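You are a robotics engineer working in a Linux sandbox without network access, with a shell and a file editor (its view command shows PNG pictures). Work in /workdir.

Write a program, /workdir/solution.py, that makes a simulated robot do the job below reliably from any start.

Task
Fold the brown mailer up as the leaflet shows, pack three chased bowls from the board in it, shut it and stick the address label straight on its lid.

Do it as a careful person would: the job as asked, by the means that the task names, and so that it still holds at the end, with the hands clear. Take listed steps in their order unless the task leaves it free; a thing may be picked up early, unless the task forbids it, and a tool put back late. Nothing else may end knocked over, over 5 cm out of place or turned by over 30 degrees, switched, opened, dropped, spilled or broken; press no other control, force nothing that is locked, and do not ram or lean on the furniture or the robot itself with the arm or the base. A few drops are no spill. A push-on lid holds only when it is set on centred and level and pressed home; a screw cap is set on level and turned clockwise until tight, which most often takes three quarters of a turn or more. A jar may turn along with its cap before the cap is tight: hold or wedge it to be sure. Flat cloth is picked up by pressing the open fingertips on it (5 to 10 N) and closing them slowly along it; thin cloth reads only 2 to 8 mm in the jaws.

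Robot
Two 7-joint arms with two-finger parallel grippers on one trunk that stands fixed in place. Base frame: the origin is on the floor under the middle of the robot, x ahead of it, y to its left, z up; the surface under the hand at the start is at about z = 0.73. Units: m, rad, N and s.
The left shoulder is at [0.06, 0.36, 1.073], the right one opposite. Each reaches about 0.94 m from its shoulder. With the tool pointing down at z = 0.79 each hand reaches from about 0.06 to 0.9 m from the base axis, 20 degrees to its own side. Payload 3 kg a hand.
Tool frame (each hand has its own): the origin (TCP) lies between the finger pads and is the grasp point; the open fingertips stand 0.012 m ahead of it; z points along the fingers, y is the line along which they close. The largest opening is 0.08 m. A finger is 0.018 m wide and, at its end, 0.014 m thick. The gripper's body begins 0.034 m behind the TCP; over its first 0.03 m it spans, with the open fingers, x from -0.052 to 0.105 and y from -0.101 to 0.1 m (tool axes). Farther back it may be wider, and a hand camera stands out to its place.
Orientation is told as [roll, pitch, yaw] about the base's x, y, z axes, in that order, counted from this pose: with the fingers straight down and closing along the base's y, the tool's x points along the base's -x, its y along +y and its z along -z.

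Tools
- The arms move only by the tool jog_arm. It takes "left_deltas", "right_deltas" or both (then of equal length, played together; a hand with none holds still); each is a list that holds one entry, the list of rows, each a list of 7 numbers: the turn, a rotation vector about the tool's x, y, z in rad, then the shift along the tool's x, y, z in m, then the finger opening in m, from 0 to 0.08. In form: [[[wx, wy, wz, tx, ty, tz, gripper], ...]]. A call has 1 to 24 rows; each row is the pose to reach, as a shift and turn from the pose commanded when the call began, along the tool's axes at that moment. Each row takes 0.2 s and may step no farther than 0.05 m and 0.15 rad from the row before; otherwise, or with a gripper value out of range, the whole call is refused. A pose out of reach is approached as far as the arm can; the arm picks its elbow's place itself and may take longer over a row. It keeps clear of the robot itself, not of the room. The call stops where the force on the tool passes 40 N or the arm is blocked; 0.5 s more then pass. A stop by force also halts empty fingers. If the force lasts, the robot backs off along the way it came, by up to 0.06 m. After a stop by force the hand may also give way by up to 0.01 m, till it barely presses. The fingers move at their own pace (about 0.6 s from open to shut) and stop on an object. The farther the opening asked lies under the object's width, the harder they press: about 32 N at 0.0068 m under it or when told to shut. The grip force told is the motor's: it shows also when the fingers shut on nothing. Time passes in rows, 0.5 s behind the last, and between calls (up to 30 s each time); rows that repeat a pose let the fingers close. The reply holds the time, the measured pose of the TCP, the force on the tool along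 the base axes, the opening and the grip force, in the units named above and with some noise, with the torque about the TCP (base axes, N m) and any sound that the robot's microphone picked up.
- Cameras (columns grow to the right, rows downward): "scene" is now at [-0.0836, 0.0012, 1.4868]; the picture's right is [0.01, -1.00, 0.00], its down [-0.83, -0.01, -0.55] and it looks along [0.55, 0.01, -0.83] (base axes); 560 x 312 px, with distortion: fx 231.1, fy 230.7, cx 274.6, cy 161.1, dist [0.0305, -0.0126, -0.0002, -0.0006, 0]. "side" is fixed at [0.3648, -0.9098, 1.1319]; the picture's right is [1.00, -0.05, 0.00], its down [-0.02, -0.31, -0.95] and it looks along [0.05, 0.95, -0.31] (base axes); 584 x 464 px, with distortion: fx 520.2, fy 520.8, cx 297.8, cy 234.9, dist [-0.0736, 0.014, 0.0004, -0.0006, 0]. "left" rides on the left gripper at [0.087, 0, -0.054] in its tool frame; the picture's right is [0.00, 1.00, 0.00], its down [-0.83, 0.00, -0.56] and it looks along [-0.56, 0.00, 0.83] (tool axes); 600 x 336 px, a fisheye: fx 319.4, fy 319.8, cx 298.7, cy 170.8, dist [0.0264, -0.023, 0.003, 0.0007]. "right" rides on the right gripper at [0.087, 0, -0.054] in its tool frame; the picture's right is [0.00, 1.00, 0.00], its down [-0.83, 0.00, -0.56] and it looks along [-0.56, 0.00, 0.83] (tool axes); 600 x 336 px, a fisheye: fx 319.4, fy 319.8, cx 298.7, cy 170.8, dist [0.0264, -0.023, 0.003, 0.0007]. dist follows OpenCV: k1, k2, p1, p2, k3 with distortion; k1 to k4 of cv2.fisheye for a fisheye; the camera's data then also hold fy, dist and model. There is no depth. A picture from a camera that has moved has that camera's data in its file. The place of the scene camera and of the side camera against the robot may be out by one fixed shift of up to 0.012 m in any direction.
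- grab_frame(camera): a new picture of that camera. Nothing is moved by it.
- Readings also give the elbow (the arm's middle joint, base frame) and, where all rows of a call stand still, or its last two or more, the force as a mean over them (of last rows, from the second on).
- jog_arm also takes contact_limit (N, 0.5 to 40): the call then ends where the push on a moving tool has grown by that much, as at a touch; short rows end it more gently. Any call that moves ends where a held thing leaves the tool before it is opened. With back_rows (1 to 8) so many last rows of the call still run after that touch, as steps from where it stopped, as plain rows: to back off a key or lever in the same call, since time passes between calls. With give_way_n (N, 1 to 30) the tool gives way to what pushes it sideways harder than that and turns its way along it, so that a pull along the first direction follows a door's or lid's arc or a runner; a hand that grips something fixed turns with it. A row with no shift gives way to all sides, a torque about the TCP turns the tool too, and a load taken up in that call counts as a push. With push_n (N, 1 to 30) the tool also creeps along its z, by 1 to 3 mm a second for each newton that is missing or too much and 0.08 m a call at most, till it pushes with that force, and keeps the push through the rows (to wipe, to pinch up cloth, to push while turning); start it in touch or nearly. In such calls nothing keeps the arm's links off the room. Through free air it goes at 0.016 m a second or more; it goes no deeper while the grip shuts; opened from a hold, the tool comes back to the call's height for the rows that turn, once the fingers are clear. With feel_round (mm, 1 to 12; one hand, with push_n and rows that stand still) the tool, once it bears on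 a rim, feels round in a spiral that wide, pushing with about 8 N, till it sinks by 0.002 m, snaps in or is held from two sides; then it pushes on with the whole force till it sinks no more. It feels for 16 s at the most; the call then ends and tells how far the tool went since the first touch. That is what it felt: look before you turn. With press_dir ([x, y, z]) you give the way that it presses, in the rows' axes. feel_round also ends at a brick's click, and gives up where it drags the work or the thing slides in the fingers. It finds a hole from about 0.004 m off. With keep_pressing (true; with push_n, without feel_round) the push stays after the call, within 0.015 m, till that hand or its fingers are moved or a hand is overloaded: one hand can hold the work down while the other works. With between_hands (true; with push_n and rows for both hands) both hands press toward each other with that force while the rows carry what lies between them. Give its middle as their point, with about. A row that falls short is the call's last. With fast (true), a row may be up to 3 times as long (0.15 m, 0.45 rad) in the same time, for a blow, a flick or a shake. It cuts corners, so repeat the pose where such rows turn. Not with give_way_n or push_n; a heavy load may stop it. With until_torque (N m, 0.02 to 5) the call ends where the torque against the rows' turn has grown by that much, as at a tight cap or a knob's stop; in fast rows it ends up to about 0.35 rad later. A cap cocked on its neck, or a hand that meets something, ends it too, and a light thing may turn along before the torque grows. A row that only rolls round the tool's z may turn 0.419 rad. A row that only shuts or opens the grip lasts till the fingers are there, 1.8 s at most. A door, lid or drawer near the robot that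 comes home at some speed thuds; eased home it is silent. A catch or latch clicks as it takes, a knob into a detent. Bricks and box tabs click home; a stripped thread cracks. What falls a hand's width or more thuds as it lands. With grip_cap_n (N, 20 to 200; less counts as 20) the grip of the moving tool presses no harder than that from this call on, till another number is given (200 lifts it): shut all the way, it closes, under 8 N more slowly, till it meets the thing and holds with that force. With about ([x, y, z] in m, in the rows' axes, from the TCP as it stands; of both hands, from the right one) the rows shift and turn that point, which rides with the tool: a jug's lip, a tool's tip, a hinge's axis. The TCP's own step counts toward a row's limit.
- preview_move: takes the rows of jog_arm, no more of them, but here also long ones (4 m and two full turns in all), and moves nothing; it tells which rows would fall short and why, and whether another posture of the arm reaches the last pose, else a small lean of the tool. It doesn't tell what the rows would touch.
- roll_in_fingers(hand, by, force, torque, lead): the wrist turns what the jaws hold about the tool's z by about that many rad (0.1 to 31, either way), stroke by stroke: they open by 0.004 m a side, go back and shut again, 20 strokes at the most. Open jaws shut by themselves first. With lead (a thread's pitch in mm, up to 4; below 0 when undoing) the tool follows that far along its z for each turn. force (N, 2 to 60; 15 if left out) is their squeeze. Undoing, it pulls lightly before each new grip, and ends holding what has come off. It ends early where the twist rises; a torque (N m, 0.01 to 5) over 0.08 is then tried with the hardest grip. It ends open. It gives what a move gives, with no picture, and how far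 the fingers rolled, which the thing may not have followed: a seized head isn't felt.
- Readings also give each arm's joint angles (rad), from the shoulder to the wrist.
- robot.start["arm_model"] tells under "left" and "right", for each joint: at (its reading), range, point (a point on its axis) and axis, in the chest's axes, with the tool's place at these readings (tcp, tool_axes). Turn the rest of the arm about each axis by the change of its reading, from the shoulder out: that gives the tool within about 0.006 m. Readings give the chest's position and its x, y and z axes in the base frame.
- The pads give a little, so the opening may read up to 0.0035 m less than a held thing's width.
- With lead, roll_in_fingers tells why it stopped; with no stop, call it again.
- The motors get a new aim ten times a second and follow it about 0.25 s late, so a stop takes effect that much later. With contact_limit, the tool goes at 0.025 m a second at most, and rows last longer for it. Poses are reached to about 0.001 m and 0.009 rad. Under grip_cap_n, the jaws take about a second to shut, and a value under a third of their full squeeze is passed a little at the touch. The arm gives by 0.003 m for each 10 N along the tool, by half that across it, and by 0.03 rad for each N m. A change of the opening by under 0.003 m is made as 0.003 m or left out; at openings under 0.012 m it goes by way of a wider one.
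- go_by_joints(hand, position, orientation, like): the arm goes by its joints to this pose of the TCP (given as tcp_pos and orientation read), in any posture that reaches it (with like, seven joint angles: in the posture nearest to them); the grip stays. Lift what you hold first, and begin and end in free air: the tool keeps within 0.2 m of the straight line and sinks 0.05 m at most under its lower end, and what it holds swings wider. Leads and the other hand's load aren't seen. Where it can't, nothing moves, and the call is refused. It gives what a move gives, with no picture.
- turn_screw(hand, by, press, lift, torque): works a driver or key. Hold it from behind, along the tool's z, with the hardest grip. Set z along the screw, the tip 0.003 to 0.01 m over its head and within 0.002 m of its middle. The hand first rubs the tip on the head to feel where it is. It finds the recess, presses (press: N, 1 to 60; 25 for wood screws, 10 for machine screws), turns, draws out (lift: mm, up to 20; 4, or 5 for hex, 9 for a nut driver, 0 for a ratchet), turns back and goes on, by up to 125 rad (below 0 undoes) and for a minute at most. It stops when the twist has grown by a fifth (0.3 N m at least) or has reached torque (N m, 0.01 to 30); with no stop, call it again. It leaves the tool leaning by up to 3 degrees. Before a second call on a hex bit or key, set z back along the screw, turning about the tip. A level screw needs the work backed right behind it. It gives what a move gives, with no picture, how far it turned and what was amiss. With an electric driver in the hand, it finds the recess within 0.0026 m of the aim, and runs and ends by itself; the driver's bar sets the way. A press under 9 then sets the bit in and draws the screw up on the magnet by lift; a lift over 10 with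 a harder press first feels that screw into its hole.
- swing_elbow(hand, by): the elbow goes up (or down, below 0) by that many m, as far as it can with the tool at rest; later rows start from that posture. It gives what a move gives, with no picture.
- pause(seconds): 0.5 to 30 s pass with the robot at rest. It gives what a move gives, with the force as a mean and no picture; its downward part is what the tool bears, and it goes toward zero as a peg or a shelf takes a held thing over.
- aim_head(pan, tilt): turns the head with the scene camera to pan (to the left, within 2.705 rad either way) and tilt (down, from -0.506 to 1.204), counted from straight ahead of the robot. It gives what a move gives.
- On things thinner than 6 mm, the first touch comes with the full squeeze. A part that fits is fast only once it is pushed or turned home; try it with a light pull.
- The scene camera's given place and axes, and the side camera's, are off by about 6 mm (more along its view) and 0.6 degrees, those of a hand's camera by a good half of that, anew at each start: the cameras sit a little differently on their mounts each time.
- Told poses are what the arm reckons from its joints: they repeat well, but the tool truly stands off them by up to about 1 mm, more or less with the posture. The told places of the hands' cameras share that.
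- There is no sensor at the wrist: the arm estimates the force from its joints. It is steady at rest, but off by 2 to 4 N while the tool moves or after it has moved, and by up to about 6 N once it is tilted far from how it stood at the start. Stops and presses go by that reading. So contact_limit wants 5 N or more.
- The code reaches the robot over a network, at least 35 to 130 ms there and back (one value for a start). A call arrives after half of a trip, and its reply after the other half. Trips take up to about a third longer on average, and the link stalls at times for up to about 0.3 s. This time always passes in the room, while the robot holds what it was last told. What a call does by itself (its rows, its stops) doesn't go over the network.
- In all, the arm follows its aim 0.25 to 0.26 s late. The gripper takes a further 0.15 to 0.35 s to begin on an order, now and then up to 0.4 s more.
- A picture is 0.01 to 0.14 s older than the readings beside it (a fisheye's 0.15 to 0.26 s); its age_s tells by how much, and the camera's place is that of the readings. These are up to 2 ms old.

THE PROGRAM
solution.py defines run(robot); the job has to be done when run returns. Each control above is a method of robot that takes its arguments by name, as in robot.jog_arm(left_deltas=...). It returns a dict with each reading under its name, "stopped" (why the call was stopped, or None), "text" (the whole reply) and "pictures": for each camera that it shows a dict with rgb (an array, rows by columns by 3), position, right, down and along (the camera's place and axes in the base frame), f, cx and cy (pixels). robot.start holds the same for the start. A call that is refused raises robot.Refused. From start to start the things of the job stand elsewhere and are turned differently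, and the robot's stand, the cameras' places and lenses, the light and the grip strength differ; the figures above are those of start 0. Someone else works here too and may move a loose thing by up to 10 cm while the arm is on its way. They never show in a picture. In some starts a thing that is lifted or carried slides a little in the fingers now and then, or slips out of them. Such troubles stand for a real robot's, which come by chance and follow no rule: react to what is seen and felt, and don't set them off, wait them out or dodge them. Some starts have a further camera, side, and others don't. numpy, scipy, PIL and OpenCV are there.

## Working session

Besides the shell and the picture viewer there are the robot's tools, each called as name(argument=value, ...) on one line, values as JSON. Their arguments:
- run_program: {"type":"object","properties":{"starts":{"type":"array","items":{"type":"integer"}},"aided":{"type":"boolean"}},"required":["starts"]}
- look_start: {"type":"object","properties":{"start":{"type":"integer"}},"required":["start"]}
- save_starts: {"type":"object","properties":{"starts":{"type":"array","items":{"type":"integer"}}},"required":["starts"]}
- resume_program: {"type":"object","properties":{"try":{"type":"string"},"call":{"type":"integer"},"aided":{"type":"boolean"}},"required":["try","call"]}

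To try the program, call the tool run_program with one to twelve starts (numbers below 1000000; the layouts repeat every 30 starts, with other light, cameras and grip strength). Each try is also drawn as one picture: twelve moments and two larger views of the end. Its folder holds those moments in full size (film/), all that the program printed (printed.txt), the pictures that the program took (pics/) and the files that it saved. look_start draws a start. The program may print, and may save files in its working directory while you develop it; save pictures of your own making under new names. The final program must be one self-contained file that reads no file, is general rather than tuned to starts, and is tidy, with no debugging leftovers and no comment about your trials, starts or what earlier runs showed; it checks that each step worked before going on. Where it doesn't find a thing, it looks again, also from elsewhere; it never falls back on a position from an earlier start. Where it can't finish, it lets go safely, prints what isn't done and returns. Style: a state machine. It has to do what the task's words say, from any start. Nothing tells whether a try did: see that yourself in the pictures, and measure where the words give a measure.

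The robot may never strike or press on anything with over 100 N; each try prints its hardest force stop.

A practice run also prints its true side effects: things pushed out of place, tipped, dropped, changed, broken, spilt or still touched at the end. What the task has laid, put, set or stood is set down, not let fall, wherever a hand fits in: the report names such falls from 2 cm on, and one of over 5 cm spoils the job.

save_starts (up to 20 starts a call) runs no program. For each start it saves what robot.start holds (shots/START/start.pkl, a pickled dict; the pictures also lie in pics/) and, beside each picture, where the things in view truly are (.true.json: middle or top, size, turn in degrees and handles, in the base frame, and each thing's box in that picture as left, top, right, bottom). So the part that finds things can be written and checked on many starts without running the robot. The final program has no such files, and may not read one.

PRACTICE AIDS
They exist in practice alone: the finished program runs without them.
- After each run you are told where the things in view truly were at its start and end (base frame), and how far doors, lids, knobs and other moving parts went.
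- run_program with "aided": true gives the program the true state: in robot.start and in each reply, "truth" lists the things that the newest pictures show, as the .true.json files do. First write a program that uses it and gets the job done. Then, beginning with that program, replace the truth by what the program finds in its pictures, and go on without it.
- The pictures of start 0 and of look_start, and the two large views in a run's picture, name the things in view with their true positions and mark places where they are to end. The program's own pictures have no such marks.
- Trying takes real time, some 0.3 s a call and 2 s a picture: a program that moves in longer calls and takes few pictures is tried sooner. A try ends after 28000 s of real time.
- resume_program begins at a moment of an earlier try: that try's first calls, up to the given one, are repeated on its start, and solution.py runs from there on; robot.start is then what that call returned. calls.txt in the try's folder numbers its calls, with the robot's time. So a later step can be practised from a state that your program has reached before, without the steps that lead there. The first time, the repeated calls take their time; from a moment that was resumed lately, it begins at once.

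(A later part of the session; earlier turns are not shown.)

```bash
cd /workdir; cat src/b_arms.py src/c_moves.py
```

```text
# ---------------------------------------------------------------- the arms

TABLE = Pose((0, 0, 730), turn(EZ, -90))    # the working frame, as the robot's base sees it
TO_TABLE = TABLE.inverse()
UPSIDE_DOWN = np.diag([-1.0, 1.0, -1.0])    # the tool's axes where its orientation reads zero
UPPER_ARM = 2
SHOULDER, WRIST = vec(360, 60, 343), vec(0, 0, -207)
REACH = 770.0                   # how far from its shoulder a hand stands upright on the table
ROOMY = 350.0                   # a wrist this far from its shoulder leaves the elbow room
STRAY = 30.0                    # mm by which a move by the joints may leave the straight line
ROW_SHIFT, ROW_TURN, ROWS = 48.0, 8.4, 24
GENTLE = 3.0                    # mm a row for coming into touch
OVERLOAD, SLIPPED = "passed its limit", "the held thing left"
MID_HEADING = -52.0             # the middle of the wrist's range


class Failed(Exception):
    """A step did not work out."""


def lean_and_heading(side, R):
    """Splits a hand's axes into a lean (rotation vector) and a heading within the wrist's range."""
    axis = np.cross(EZ, -R[:, 2])
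    size = np.linalg.norm(axis)
    lean = axis * np.arctan2(size, -R[2, 2]) / max(size, 1e-9)
    camera = Rotation.from_rotvec(-lean).apply(R[:, 0])
    heading = np.degrees(np.arctan2(camera[1], side * camera[0]))
    return lean, MID_HEADING + wrap(heading - MID_HEADING)


def between(side, a, b, shares):
    """Poses on the way from a to b that keep the wrist within its range."""
    (lean_a, heading_a), (lean_b, heading_b) = lean_and_heading(side, a.R), lean_and_heading(side, b.R)
    return [Pose(a.p + s * (b.p - a.p),
                 Rotation.from_rotvec(lean_a + s * (lean_b - lean_a)).as_matrix()
                 @ attitude(side, heading_a + s * (heading_b - heading_a))) for s in shares]


def clear_of_shoulder(side, point):
    """The point, moved ahead if need be so that the elbow does not fold up to its stop."""
    x, y, z = point
    return vec(x, max(y, SHOULDER[1] + np.sqrt(max(340 ** 2 - (side * x - SHOULDER[0]) ** 2, 240 ** 2))), z)


def upright_or_leaning(side, point):
    """The pose of a hand over the point; near the shoulder its wrist leans ahead, to spare the elbow its stop."""
    short = clear_of_shoulder(side, point)[1] - point[1] - 15
    return place(point, attitude(side, -90, np.clip(short / 3.8, 0, 25), 90), (0, 0, 0))


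def turn_size(a, b):
    return np.degrees(Rotation.from_matrix(a.R.T @ b.R).magnitude())


class Hand:
    """What one hand was last told (aim, opening) and what it last reported."""

    def __init__(self, side, start):
        self.side, self.name = side, HAND[side]
        self.model = {key: np.array(value) for key, value in start["arm_model"][self.name].items()
                      if key in ("at", "range", "point", "axis", "tcp", "tool_axes")}
        self.chest = TO_TABLE @ Pose(1000 * np.array(start["chest position"]))
        self.limits = self.model["range"].T + [[0.12], [-0.12]]
        self.read(start)
        self.aim, self.opening, self.grips = self.pose, min(self.width, 80.0), False

    def read(self, reply):
        R = Rotation.from_euler("xyz", reply[f"{self.name}_orientation"]).as_matrix() @ UPSIDE_DOWN
        self.pose = TO_TABLE @ Pose(1000 * np.array(reply[f"{self.name}_tcp_pos"]), R)
        self.force = TO_TABLE.R @ reply[f"{self.name}_contact_force"]
        self.width = 1000 * reply[f"{self.name}_gripper_width"]
        self.joints = np.array(reply[f"{self.name}_joint angles"])

    def linkage(self, joints):
        """The joints' places and the tool's pose at these joint angles."""
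        pose, points = self.chest, []
        for point, axis, angle in zip(1000 * self.model["point"], self.model["axis"], joints - self.model["at"]):
            points.append(pose(point))
            pose = pose @ hinge(point, axis / np.linalg.norm(axis), np.degrees(angle))
        return np.array(points), pose @ Pose(1000 * self.model["tcp"], self.model["tool_axes"].T)

    def swivel(self, joints):
        """How far the elbow is swung outward about the line from shoulder to wrist."""
        shoulder, elbow, wrist = self.linkage(joints)[0][1::2]
        level = np.cross(wrist - shoulder, EZ)
        up = np.cross(level, wrist - shoulder) / np.linalg.norm(wrist - shoulder)
        return np.degrees(np.arctan2(self.side * level @ (elbow - shoulder), up @ (elbow - shoulder)))

    def solve(self, pose, joints, misposture):
        """Joint angles near `joints` that put the tool at `pose` and keep `misposture` small."""
        def misfit(joints):
            tool = self.linkage(joints)[1]
            twist = Rotation.from_matrix(tool.R @ pose.R.T).as_rotvec()
            return np.hstack([tool.p - pose.p, 300 * twist, misposture(joints)])

        return optimize.least_squares(misfit, np.clip(joints, *self.limits), bounds=self.limits, ftol=1e-4).x

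    def posture(self, pose, elbow=0, wrist=None):
        """Joint angles for a pose, with the elbow swung out by `elbow`. The wrist's joints are near the angles
        given, or else where they come to as the tool leans over from upright."""
        def in_upright_plane(joints):
            return 2 * joints[UPPER_ARM]

        lean, heading = lean_and_heading(self.side, pose.R)
        upright = place(pose(WRIST), attitude(self.side, heading), WRIST)
        bearing = np.arctan2(SHOULDER[0] - self.side * upright.p[0], upright.p[1] - SHOULDER[1])
        if wrist:
            return self.solve(pose, [bearing, 0.3, 0, 2.4, *wrist], in_upright_plane)
        joints = self.solve(upright, [bearing, 0.2, 0, 2.2, 0, 0.9, bearing - np.radians(heading + 90)], in_upright_plane)
        shares = steps(0, 1, 12 / max(abs(elbow), np.degrees(np.linalg.norm(lean)), 1))
        for share, tilted in zip(shares, between(self.side, upright, pose, shares)):
            def swung_out(joints):
                return 0.05 * (self.swivel(joints) - share * elbow)

            joints = self.solve(place(pose(WRIST), tilted.R, WRIST), joints, swung_out if elbow else in_upright_plane)
        return joints

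    def route(self, first, last, splits=3):
        """Postures up to `last` that keep the tool near the straight line from where `first` has it."""
        joints = (first + last) / 2
        middle = between(self.side, self.linkage(first)[1], self.linkage(last)[1], [0.5])[0]
        stray = self.linkage(joints)[1]
        if not splits or np.linalg.norm(stray.p - middle.p) + turn_size(stray, middle) < STRAY:
            return [last]
        joints = self.solve(middle, joints, lambda other: 3 * (other - joints))
        return self.route(first, joints, splits - 1) + self.route(joints, last, splits - 1)

    def row(self, pose, opening):
        step = self.aim.inverse() @ pose
        return [*map(float, Rotation.from_matrix(step.R).as_rotvec()), *map(float, step.p / 1000), opening / 1000]


class Arms:
    """Moves the hands along lists of poses; a number in such a list sets the finger opening."""

    def __init__(self, robot):
        self.robot = robot
        self.hands = {side: Hand(side, robot.start) for side in HAND}
        self.clicks = 0
        self.trail = []     # the aims passed since the last move through free air

    def __getitem__(self, side):
        return self.hands[side]

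    def read(self, reply):
        self.clicks += sum(line.count("click") for line in re.findall("heard:.*", reply["text"]))
        for hand in self.hands.values():
            hand.read(reply)
        return reply

    def rows(self, paths, pace):
        """Cuts the paths into rows; the hands pass their n-th poses together."""
        legs = {}
        for side, path in paths.items():
            pose, opening, legs[side] = self[side].aim, self[side].opening, []
            for item in path:
                if isinstance(item, Pose):
                    legs[side].append((pose, item, opening))
                    pose = item
                else:
                    opening = float(item)
            if not path or not isinstance(path[-1], Pose):
                legs[side].append((pose, pose, opening))
        rows = {side: [] for side in paths}
        for n in range(max(map(len, legs.values()))):
            now = {side: leg[n] if n < len(leg) else (leg[-1][1], *leg[-1][1:]) for side, leg in legs.items()}
            count = 1
            for side, (a, b, _) in now.items():
                way = between(side, a, b, np.linspace(0, 1, 9))
                turned = 8 * max(map(turn_size, way, way[1:]))
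                count = max(count, np.linalg.norm(b.p - a.p) / pace, turned / ROW_TURN)
            for side, (a, b, opening) in now.items():
                rows[side] += [(pose, opening) for pose in between(side, a, b, steps(0, 1, 1 / count))]
        return rows

    def jog(self, rows):
        """One call of the robot; tells how many rows it played, and why if not all."""
        deltas = {f"{HAND[side]}_deltas": [[self[side].row(*row) for row in rows[side]]] for side in rows}
        reply = self.read(self.robot.jog_arm(**deltas))
        short = re.search("out of reach.*", reply["text"])
        trouble = reply["stopped"] or (short and short[0])
        row = trouble and re.search(r"row (\d+)", trouble)
        played = ROWS if not trouble else int(row[1]) - 1 if row else 0
        self.trail.append({side: [self[side].aim] + [pose for pose, _ in rows[side][:played]] for side in rows})
        for side in rows:
            self[side].aim, self[side].opening = rows[side][-1]
            self[side].grips &= not self[side].opening
        for side in HAND if reply["stopped"] else rows if trouble else ():
            self[side].aim = self[side].pose
        return played, trouble

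    def work(self, paths, pace=10.0, bears=(OVERLOAD, SLIPPED)):
        """Plays the paths at `pace` mm a row at most. The hands may be in touch with something.
        A few stops of the kinds that it `bears`, a jolt or card that yields to open fingers, are taken up again."""
        rows, setbacks = self.rows(paths, pace), 0
        resting = {side: [self[side].aim] for side in HAND if side not in paths}
        while any(rows.values()):
            played, trouble = self.jog({side: rows[side][:ROWS] for side in rows})
            rows = {side: rows[side][max(played - bool(trouble), 0):] for side in rows}
            for hand in self.hands.values():
                if hand.grips and (hand.width < 1 or f"({hand.name} hand): {SLIPPED}" in str(trouble)):
                    hand.grips, self.trail = False, []
                    raise Failed("what was held has slipped out of the fingers")
            if trouble:
                setbacks += 1
                if setbacks > 3 or not any(kind in trouble for kind in bears):
                    raise Failed(trouble)
                if resting:
                    self.jog(self.first_rows(resting))
                again = self.first_rows({side: [rows[side][0][1], rows[side][0][0]] for side in rows}, whole=True)
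                rows = {side: again[side] + rows[side][1:] for side in rows}

    def first_rows(self, paths, whole=False):
        return {side: rows if whole else rows[:ROWS] for side, rows in self.rows(paths, GENTLE).items()}

    def go(self, paths, pace=ROW_SHIFT):
        """A move that ends in free air, where the readings tell what the aims truly are."""
        self.trail = []
        self.work(paths, pace, bears=(SLIPPED,))
        self.trail = []
        for side in paths:
            self[side].aim = self[side].pose

    def retrace(self):
        """Takes the hands back the way they came, so that bent card unbends."""
        trail, self.trail = self.trail, []
        for paths in trail[::-1]:
            self.work({side: path[::-1] for side, path in paths.items()}, 20)

    def ease(self, *sides):
        """Takes the pressure off hands that press on something, without letting them slide."""
        self.work({side: [self[side].pose, self[side].pose.shifted(0, 0, 4)] for side in sides}, GENTLE)

    def travel(self, side, pose, elbow=0, wrist=None):
        """A move through free air that leaves the arm in a known posture."""
        posture, self.trail = self[side].posture(pose, elbow, wrist), []
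        if np.abs(posture - self[side].joints).max() < 0.03 or not self.swing(side, posture):
            self.go({side: [pose]}, 30)
            if np.abs(posture - self[side].joints).max() > 0.3:
                self.swing(side, posture)

    def swing(self, side, posture):
        """Takes the arm to a posture by its joints; tells whether the robot found a way there."""
        hand = self[side]
        for joints in hand.route(hand.joints, posture):
            goal = TABLE @ hand.linkage(joints)[1]
            orientation = Rotation.from_matrix(goal.R @ UPSIDE_DOWN).as_euler("xyz")
            try:
                reply = self.read(self.robot.go_by_joints(hand=hand.name, position=(goal.p / 1000).tolist(),
                                                          orientation=orientation.tolist(), like=joints.tolist()))
            except self.robot.Refused:
                return False
            hand.aim = hand.pose
            if reply["stopped"]:
                raise Failed(reply["stopped"])
        return True

    def grip(self, side, opening):
        self.work({side: [opening]})

    def seize(self, side, thing, thinnest, thickest):
        """Shuts the fingers on a thing; from then on every move watches that they keep it."""
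        self.grip(side, 0)
        self.trail = []
        if not thinnest < self[side].width < thickest:
            raise Failed(f"the {thing} is not in the fingers")
        self[side].grips = True

    def wait(self, seconds):
        self.read(self.robot.pause(seconds=seconds))


# ---------------------------------------------------------------- where a hand stands, in the mailer's frame

SIDE_CHAIN = ("outer", "top", "inner")
BOXED = {"front": 90, "back": 90,
         **{part(side, name): 90 for side in HAND for name in ("front ear", "back ear", *SIDE_CHAIN)}}
RIM = WALL_HEIGHT + CARD        # height of the finished walls and of the shut lid
FRONT_CORNER, BACK_CORNER = (-9, 0, TIP), (9, 0, TIP)   # edges of the shut fingertips

FRONT_HOLDS = {LEFT: (72, 28, 0), RIGHT: (82, 22, 21)}  # x, lean and elbow of a hand that holds the front wall
LIFTER_X, LIFTER_LEAN = 42.0, 14.0      # where the right hand takes the front wall, and how far it leans outward

LABEL_PLACE = (24, 0)
LABEL_FREE = 70.0               # so much of the held label stands out of the fingers
LABEL_LEAN = 48.0               # the held label stands this far off upright
LABEL_TOUCH = LABEL_FREE * cos(LABEL_LEAN)

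# Attitudes along a stroke: (crease angle, heading, lean, toward).
BACK_EAR_STROKE = [(-24, 8, 18, -5), (0, 0, 18, 0), (15, -20, 18, -15), (30, -40, 18, -20), (45, -50, 18, -20),
                   (80, -60, 18, -20), (100, -80, 22, -30), (115, -90, 24, -40), (135, -90, 24, -50),
                   (145, -90, 23, -65)]
FRONT_EAR_STROKE = [(-40, -150, 15, -90), (50, -150, 15, -90), (80, -135, 15, -90), (110, -120, 15, -90),
                    (130, -105, 12, -30), (150, -105, 15, 30)]


def springs_back_to(deepest):
    """The angle at which a crease comes to rest after it was folded to `deepest`."""
    return 0.616 * (deepest - 5)


def stroke_attitude(side, stroke, angle):
    at, heading, lean, toward = np.array(stroke, float).T
    heading, x, y = (np.interp(angle, at, values) for values in (heading, lean * cos(toward), lean * sin(toward)))
    return attitude(side, heading, np.hypot(x, y), np.degrees(np.arctan2(y, x)))


def against(point, normal, R):
    """The tool pose whose shut fingertips touch the plane through `point` from the side `normal`."""
    inward = R.T @ -normal
    reach = max((np.where(inward > 0, high, low) - (0, 0, TIP)) @ inward for low, high in hand_boxes(0)[:2])
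    return place(point + normal * reach, R)


def in_notch(side, box, out, z):
    """Shut fingertips `z` above the table and `out` mm out of the flat blank's notch between back ear and wing."""
    point = box((side * (130.5 + 0.87 * out), 123.5 + out / 2, z))
    R = attitude(RIGHT, max(yaw_of(box), -8) - 165)
    x, y, _ = SHOULDER * (side, 1, 1) - point
    lean = max(np.hypot(x, y) - REACH, 0) / 3.6
    return place(point + 14 * sin(lean) * EZ, turn(vec(-y, x, 0) / np.hypot(x, y), lean) @ R)


def wall_point(wall, x, height, angle, off=0.0):
    """A point `off` mm off the outer face of the front or back wall, `height` from its crease."""
    way = -1 if wall == "front" else 1
    return fold({wall: angle})[wall]((x, way * (HALF_DEPTH + height), -off))


def front_lift(angle, opening=80.0, gap=-3.0):
    """The right hand astride the front wall, which it lifts by its free edge with the near pad.
    The base comes up a little with it."""
    R = turn(EX, np.interp(angle, (0, 20, 40, 70, 90), (13, 22, 22, 10, 0))) @ attitude(RIGHT, 0, LIFTER_LEAN)
    edge = wall_point("front", LIFTER_X, FRONT_HEIGHT + gap * np.interp(angle, (35, 62), (1, 0)), angle)
    edge[2] += np.interp(angle, (0, 20, 70, 90), (0, 9, 9, 6))
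    return place(edge, R, (0, opening / 2, TIP - np.interp(angle, (55, 90), (11, 27.5))))


def front_press(angle):
    """The left fingertips flat on the free edge of the front wall."""
    edge = wall_point("front", -86, FRONT_HEIGHT, angle)
    return place(edge, attitude(LEFT, 0))


def front_pinch(side, x, angle, lean, height=41):
    upright = Pose((side * x, -HALF_DEPTH, MID + height), attitude(side, 0, lean, 0))
    return hinge(vec(0, -HALF_DEPTH, MID), -EX, angle - 90) @ upright


def back_lift(angle):
    """The right finger reaching in from the side under the tuck flap, while back wall and lid lie low."""
    point = wall_point("back", 68, 192, angle, np.interp(angle, (20, 90), (36.5, 14.5)))
    return place(point, attitude(RIGHT, -202, 45, 0))


def back_push(angle, height=198):
    R = attitude(RIGHT, -90, np.interp(angle, (55, 90, 130, 150), (-10, 0, 25, 18)), 90)
    return place(wall_point("back", np.interp(angle, (55, 125), (55, 20)), height, angle), R, BACK_CORNER)


def back_ear_push(side, angles, angle):
    """Opening and pose of a hand that straddles the back ear and pushes it with one pad."""
    name = part(side, "back ear")
    ear, R = fold({**angles, name: angle})[name], stroke_attitude(side, BACK_EAR_STROKE, angle)
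    opening, normal = np.interp(angle, (100, 136), (80, 52)), -ear.R[:, 2]
    inward = R.T @ -normal
    point = ear((side * np.interp(angle, (40, 136), (145, 150)), 81, 0))
    point = point + normal * (9 * abs(inward[0]) - 20 * min(inward[2], 0))
    return opening, place(point, R, (0, -np.sign(inward[1]) * opening / 2, TIP))


def front_ear_push(side, angles, angle):
    name = part(side, "front ear")
    ear = fold({**angles, name: angle})[name]
    return 0.0, against(ear((side * 143, -79, 0)), -ear.R[:, 2], stroke_attitude(side, FRONT_EAR_STROKE, angle))


def side_point(side, chain, distance):
    """A point on the outer face of the inner wall, `distance` from the base along the card, and its normal."""
    wall = fold({part(side, name): angle for name, angle in zip(SIDE_CHAIN, chain)})[part(side, "inner")]
    return wall((side * (HALF_WIDTH + distance), -5, 0)), -wall.R[:, 2]


def tipping(angle):
    """Tips the mailer backward about the crease of its back wall."""
    return hinge(vec(0, HALF_DEPTH, MID), -EX, angle)


def side_lift(side, angle, tipped=0.0):
    """The finger under the unfolded side: first its flank at the free edge, then its tip on the face."""
    R = attitude(side, -180, np.interp(angle, (20, 40, 60), (22, 30, 36)), np.interp(angle, (30, 60), (0, -35)))
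    if angle <= 50:
        edge = side_point(side, (angle, 0, 0), 112.8)[0] + (0, -20, 80 * sin(tipped))
        return place(edge, R, (9, 0, TIP - 19))
    point, normal = side_point(side, (angle, 0, 0), 96)
    return against(point + (0, -15, 0), normal, R)


def straddle(side, x, z, opening):
    """A hand astride the side wall, with the pad of its inner finger `x` from the middle."""
    return place((side * (x + opening / 2), -5, z), attitude(side, -90))


def lid_pinch(side, angle):
    """A hand that holds the back wall and the unfolded lid by the far end of the tuck flap."""
    return hinge(vec(0, HALF_DEPTH, MID), EX, angle - 90) @ Pose((side * 35, HALF_DEPTH, MID + 203), attitude(side, 0, 15))


def tuck_pinch(angle):
    flat = hinge(vec(0, TUCK_Y, MID), -EX, 90) @ Pose((-40, TUCK_Y, MID + 30), attitude(LEFT, 0))
    return fold({**BOXED, "tuck": angle})["tuck"] @ flat


def tuck_push(angle, opening=30):
    point = fold({**BOXED, "tuck": angle})["tuck"]((-40, TUCK_Y + np.interp(angle, (85, 95, 125), (40, 26, 33)), 0))
    return place(point + (0, np.interp(angle, (85, 95), (14, 0)) + opening / 2, 0), attitude(LEFT, 0))


def wing_push(side, angle):
    name = part(side, "wing")
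    wing = fold({**BOXED, name: angle})[name]
    R = attitude(side, -180, 62, np.interp(angle, (0, 90, 150), (10, 0, -22)))
    return against(wing((side * (WING_X + 33), LID_Y + 42, 0)), -wing.R[:, 2], R)


def lid_draw(angle):
    """The right fingertips flat on the lid's front crease; they bear on it to draw it off upright."""
    crease = fold({**BOXED, "lid": angle})["lid"]((0, TUCK_Y, MID))
    return place(crease + (0, 6, MID + 0.5 - np.interp(angle, (15, 30), (3, 0))), attitude(RIGHT, 0))


def lid_straddle(lid, tuck, level=0.0):
    """Opening and pose of a hand with one fingertip on the lid and one on the tuck flap, which it
    bends to `tuck`. As `level` goes to 1 the hand rights itself about the fingertip on the lid."""
    panels = fold({**BOXED, "lid": lid, "tuck": tuck})
    on_lid = panels["lid"]((0, TUCK_Y - 35, 0))
    _, y, z = on_lid - panels["tuck"]((0, TUCK_Y + 30, 0))
    opening, lean = np.hypot(y, z) + 5 * level, np.degrees(np.arctan2(z, y)) * (1 - level)
    return opening, place(on_lid + (4, 0, 0), attitude(RIGHT, 0, lean, -90) @ turn(EY, -14), (8, -opening / 2, TIP))


def backstop():
    """The open left hand behind the back wall, clear of a right hand that works on the lid."""
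    return place((0, HALF_DEPTH - 1, 46), turn(EY, -12) @ attitude(LEFT, 90, 23, 90), (-9, 47, TIP))


def label_pinch(way, y, z):
    """The right hand coming from the side `way`, with its pads in a plane that rises toward the robot
    and their leading corner at this depth and height."""
    return place((8 * way, y, z), attitude(RIGHT, -90 - 90 * way, LABEL_LEAN, -90) @ turn(EY, 58), FRONT_CORNER)


def held_label(way):
    """Where the pinched label should be in the tool's frame."""
    return label_pinch(way, 0, 0).inverse() @ Pose(R=turn(EX, LABEL_LEAN - 93)) @ Pose((0, LABEL_FREE - 40, 0))


def label_holder():
    """The left fingertips on the far end of the label, leaning back from the right hand."""
    return against(vec(LABEL_PLACE[0], LABEL_PLACE[1] + 27, RIM), EZ, attitude(LEFT, 90, 35, 80))


def label_lowered(way, height):
    """The pinch when the label's far edge lies in its place on the lid and the pads are `height` above it."""
    span = np.sqrt(LABEL_FREE ** 2 - min(height, LABEL_TOUCH) ** 2) - 1.5 * (height < LABEL_TOUCH)
    return label_pinch(way, 40 - span, RIM + height).shifted(*LABEL_PLACE, 0)
```

```bash
cd /workdir; cat src/a_geo.py; cat dev/x10.py dev/x11.py; cat dev/shadow.py
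```

```text
"""Folds a roll-end mailer, packs three bowls in it, shuts it and labels it.

Lengths are in mm and angles in degrees, except where the robot's own calls are made.
The mailer's frame has its origin on the table under the middle of the base, X toward
the right side wall, Y toward the lid and Z up.
"""
import copy
import re
from collections import namedtuple

import cv2
import numpy as np
from scipy import ndimage, optimize
from scipy.spatial.transform import Rotation

LEFT, RIGHT = -1, 1
HAND = {LEFT: "left", RIGHT: "right"}
EX, EY, EZ = np.eye(3)


def vec(*values):
    return np.array(values, float)


def sin(angle):
    return np.sin(np.radians(angle))


def cos(angle):
    return np.cos(np.radians(angle))


def turn(axis, angle):
    return Rotation.from_rotvec(np.radians(angle) * np.asarray(axis, float)).as_matrix()


def wrap(angle):
    return (angle + 180) % 360 - 180


def steps(first, last, size):
    """Evenly spaced values after `first` up to `last`, at most `size` apart."""
    return np.linspace(first, last, int(np.ceil(abs(last - first) / size - 1e-9)) + 1)[1:]


class Pose:
    """A rigid placement; `a @ b` chains two, `a(points)` places points."""

    def __init__(self, p=(0, 0, 0), R=np.eye(3)):
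        self.p, self.R = np.array(p, float), R

    def __matmul__(self, other):
        return Pose(self(other.p), self.R @ other.R)

    def __call__(self, points):
        return np.asarray(points, float) @ self.R.T + self.p

    def inverse(self):
        return Pose(-self.R.T @ self.p, self.R.T)

    def shifted(self, *shift):
        return Pose(self.p + shift, self.R)


def yaw_of(pose):
    return np.degrees(np.arctan2(pose.R[1, 0], pose.R[0, 0]))


def hinge(point, axis, angle):
    R = turn(axis, angle)
    return Pose(point - R @ np.asarray(point, float), R)


# ---------------------------------------------------------------- the hand

TIP = 11.7                      # how far the fingertips stand ahead of the TCP
DOWN = np.diag([1.0, -1.0, -1.0])


def attitude(side, heading, lean=0.0, toward=0.0):
    """Axes of a hand that points down with its camera toward `heading` and whose wrist
    then leans toward `toward`. Headings count from outward (0) to backward (90)."""
    if side == LEFT:
        heading, toward = 180 - heading, 180 - toward
    return turn((-sin(toward), cos(toward), 0), lean) @ turn(EZ, heading) @ DOWN


def place(point, R, on_tool=(0, 0, TIP)):
    """The tool pose with axes R that brings the tool's point `on_tool` to `point`."""
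    return Pose(np.asarray(point, float) - R @ np.asarray(on_tool, float), R)


def hand_boxes(opening):
    """The gripper as boxes (low corner, high corner) in its tool frame, fingertips first."""
    half = opening / 2
    boxes = []
    for reach, top, end in ((14, -9, TIP), (19, -19, -9), (26, -34, -19)):
        boxes += [((-9, half, top), (9, half + reach, end)), ((-9, -half - reach, top), (9, -half, end))]
    boxes += [((-20, -102, -70), (20, 102, -34)), ((-26, -102, -108), (26, 102, -70)),
              ((-52, -16, -80), (-20, 16, -36)), ((20, -7, -85), (80, 7, -58)),
              ((70, -20, -85), (108, 20, -41)), ((-42, -42, -270), (42, 42, -108))]
    return np.array(boxes, float)


# ---------------------------------------------------------------- the blank

CARD = 3.0
MID = CARD / 2                  # the creases lie in the middle of the card
HALF_DEPTH, HALF_WIDTH = 59.0, 103.2
FRONT_HEIGHT, WALL_HEIGHT = 52.5, 53.2
WALL_TOP, INNER_HEIGHT = 6.7, 51.4
LID_DEPTH, TUCK_DEPTH = 114.4, 47.4
EAR_X, WING_X, WING_DEPTH = 100.0, 92.0, 44.0
LID_Y = HALF_DEPTH + WALL_HEIGHT
TUCK_Y = LID_Y + LID_DEPTH


def blank():
    """Panels of the flat blank: name -> (parent, point on its crease, crease axis, outline)."""
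    def mirrored(half):
        return half + [(-x, y) for x, y in half[::-1]]

    def arc(x, y, radius, first, last, count):
        return [(x + radius * cos(a), y + radius * sin(a)) for a in np.linspace(first, last, count)]

    edge, end = -HALF_DEPTH - FRONT_HEIGHT, TUCK_Y + TUCK_DEPTH
    panels = {
        "base": (None, (0, 0), EX, mirrored([(HALF_WIDTH, -HALF_DEPTH), (HALF_WIDTH, HALF_DEPTH)])),
        "front": ("base", (0, -HALF_DEPTH), -EX,
                  mirrored(arc(0, edge, 10, 80, 0, 5) + [(EAR_X, edge), (EAR_X, -HALF_DEPTH)])),
        "back": ("base", (0, HALF_DEPTH), EX, mirrored([(EAR_X, HALF_DEPTH), (EAR_X, LID_Y)])),
        "lid": ("back", (0, LID_Y), EX, mirrored([(WING_X, LID_Y), (WING_X, TUCK_Y)])),
        "tuck": ("lid", (0, TUCK_Y), EX, mirrored([(88, TUCK_Y)] + arc(68, end - 20, 20, 0, 90, 6))),
    }
    top_x = HALF_WIDTH + WALL_HEIGHT
    inner_x = top_x + WALL_TOP
    end_x = inner_x + INNER_HEIGHT
    ear = [(EAR_X, 62), (155, 62), (155, 95), (132, 109), (EAR_X, 110)]
    wing = [(WING_X, 114), (107, 120), (120, 131), (130, 146), (136, 164), (136, 204), (WING_X, 220)]
    inner = [(inner_x, -56.5), (end_x, -53.5), (end_x, -42), (end_x + 3, -42), (end_x + 3, -20), (end_x, -20)]
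    inner += [(x, -y) for x, y in inner[::-1]]
    for side, name in HAND.items():
        def add(part, parent, x, outline):
            panels[f"{name} {part}"] = (parent, (side * x, 0), -side * EY, [(side * u, v) for u, v in outline])

        add("front ear", "front", EAR_X, [(x, -y) for x, y in ear])
        add("back ear", "back", EAR_X, ear)
        add("wing", "lid", WING_X, wing)
        add("outer", "base", HALF_WIDTH, [(HALF_WIDTH, -60.5), (top_x, -60.5), (top_x, 60.5), (HALF_WIDTH, 60.5)])
        add("top", f"{name} outer", top_x, [(top_x, -58), (inner_x, -58), (inner_x, 58), (top_x, 58)])
        add("inner", f"{name} top", inner_x, inner)
    return {name: (parent, vec(*point, MID), axis, np.array([(x, y, MID) for x, y in outline]))
            for name, (parent, point, axis, outline) in panels.items()}


PANELS = blank()


def fold(angles):
    """For each panel, the pose that takes it from the flat blank to these crease angles."""
    poses = {}
    for name, (parent, point, axis, _) in PANELS.items():
        poses[name] = poses[parent] @ hinge(point, axis, angles.get(name, 0.0)) if parent else Pose()
    return poses


def part(side, name):
    return f"{HAND[side]} {name}"
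def run(robot):
    job=resumed(robot); side=LEFT; A=job.arms
    def astride(x,z,o): return job.box @ straddle(side,x,z,o)
    def tell(tag):
        T=truth(job,'scene','left')
        v=[T.get(k,{}).get('now') for k in ('left outer','left top','left inner','front','back')]
        o,t,i=v[:3]; x=103.2+53.2*cos(o)+6.7*cos(o+t)+54.4*cos(o+t+i); z=1.5+53.2*sin(o)+6.7*sin(o+t)+54.4*sin(o+t+i)
        h=A[side]; print(tag,f'tip={h.pose((0,0,TIP))} F={h.force} w={h.width:.1f}',v,f'tab {x:.1f} {z:.2f}','clicks',A.clicks)
    def sync(): A[side].aim=A[side].pose
    A[side].opening=20
    job.work({side:[12,astride(93,13,12)]},GENTLE); job.wait(0.5)
    job.work({side: [astride(94, 2, 12)]}, GENTLE)
    A.grip(side, 0); job.wait(1)
    job.work({side: [astride(94, 18, 12)]}, GENTLE); tell('shut')
    A.grip(side, 14); sync(); tell('open14')
    job.work({side: [astride(94, 7, 12)]}, GENTLE); tell('press')
    for op in (9,8,7,6):
        job.work({side: [16,astride(92, 14, 16)]}, GENTLE)
        A.grip(side,op); job.wait(0.5); tell(f'light{op} {A.reply["left_finger_force"]}')
        for z in (9,6,3):
            job.work({side: [astride(92, z, 16)]}, 2); tell(f'press{z} {A.reply["left_finger_force"]}')
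            if A.clicks: return
        job.work({side: [astride(92, 14, 16)]}, GENTLE)
def run(robot):
    job=resumed(robot); side=LEFT; A=job.arms
    def tell(tag):
        T=truth(job,'scene','left')
        v=[T.get(k,{}).get('now') for k in ('left outer','left top','left inner','front','back')]
        h=A[side]; print(tag,f'tip={h.pose((0,0,TIP))} F={h.force} w={h.width:.1f}',v,'clicks',A.clicks)
    A[side].opening=20
    A.grip(side,40); job.go({side:[A[side].aim.shifted(0,0,90)]},20); tell('let go')
    job.angles.update({part(side, name): 90 for name in ("front ear", "back ear")})
    job.angles.update({part(side, name): 54 for name in SIDE_CHAIN})
    job.look('left outer',('left top','left inner'))
    w=job.work
    def work(*a,**k): w(*a,**k); tell(where())
    job.work=work
    job.roll_side(side); job.press_tabs_home(side,0); tell('end')

# ---- dev: vision with the truth beside it
_print=print
def print(*a):
    with open('out.txt','a') as f: _print(*a,file=f)
def tpose(t):
    p=TO_TABLE(1000*np.array(t['centre'])); return flat(p[0],p[1],t.get('yaw',-90)+90,p[2])
def err(a,b):
    d=b.inverse()@a; return f'{d.p[0]:.0f},{d.p[1]:.0f},{yaw_of(d):.0f}'
def abbr(k): return ''.join(w[0] for w in k.split()).upper()
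class Scene(Scene):
    n=0; truth={}; bowls=[]
    def view(s,c):
        g=s.arms.robot.grab_frame(camera=c); s.n+=1
        for t in g.get('truth') or []: s.truth[t['name']]=(s.arms.reply['time'],t)
        s.bowls=[tpose(t).p for t in g.get('truth') or [] if 'bowl' in t['name']] or s.bowls
        pickle.dump({'picture':g['pictures'][c],'truth':g.get('truth'),'reply':{k:v for k,v in s.arms.reply.items() if k not in('pictures','truth')},'expected':(s.box.p,s.box.R,dict(s.angles)),'mount':(s.mounts[c].p,s.mounts[c].R),'redness':s.card_redness,'where':where()},open(f'p{s.n:02d}_{c}.pkl','wb'))
        return View(c,g['pictures'][c],s.mounts[c],s.arms.hands.values())
    def fresh(s,name):
        t,x=s.truth.get(name,(-9,None)); return x if t==s.arms.reply['time'] else None
    def take_stock(s,*a):
        try: super().take_stock(*a)
        finally: print('   stock',f'M={s.box.p[:2]} y{yaw_of(s.box):.0f} edge',s.edge and round(s.edge),*[f'{n[-6:]} e{err(p,tpose(s.truth[n][1]))}' for n,p in (('brown mailer',s.box),('board',s.board),('address label',s.label)) if p and n in s.truth],*[s.mounts[c].p for c in HAND.values()])
    def follow(s,views,creases):
        old=s.box; super().follow(views,creases); names=[n for c in creases for n in (c[:1] if isinstance(c,tuple) else (c,))]
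        T={TN[k[13:]]:s.fresh(k)['now'] for k in s.truth if k.startswith('brown mailer ') and s.fresh(k) and 'now' in s.fresh(k)}; M=s.fresh('brown mailer')
        print(f'   <{s.n} t{s.arms.reply["time"]:.0f}> M={s.box.p[0]:.0f},{s.box.p[1]:.0f},{yaw_of(s.box):.0f} d={err(s.box,old)}',f'e={err(s.box,tpose(M))}' if M else '',f'q{clearness(s.sights(views,s.angles),s.box):.1f}',
              *[f'{abbr(k)}={s.angles[k]:.0f}'+(f'({T[k]:.0f})' if k in T else '') for k in s.angles if k in names or abs(T.get(k,s.angles[k])-s.angles[k])>6])
    def find_loose_bowls(s,v):
        super().find_loose_bowls(v); print(f'   <{s.n}> loose',*[f'{b[0]:.0f},{b[1]:.0f}'+(f'(e{min(np.linalg.norm((b-t)[:2]) for t in s.bowls):.0f})' if s.bowls else '') for b in s.loose])
    def find_packed_bowls(s,v):
        super().find_packed_bowls(v); print('   packed',*[f'{b[0]:.0f},{b[1]:.0f}' for b in s.packed])
    def find_label(s,views,near,reach):
        p=super().find_label(views,near,reach); t=s.fresh('address label')
        print(f'   <{s.n}> label',p and err(p,near),p and t and f"e={p.p-tpose(t).p} y{yaw_of(p)-yaw_of(tpose(t)):.0f} t{t['tilt']}"); return p
```

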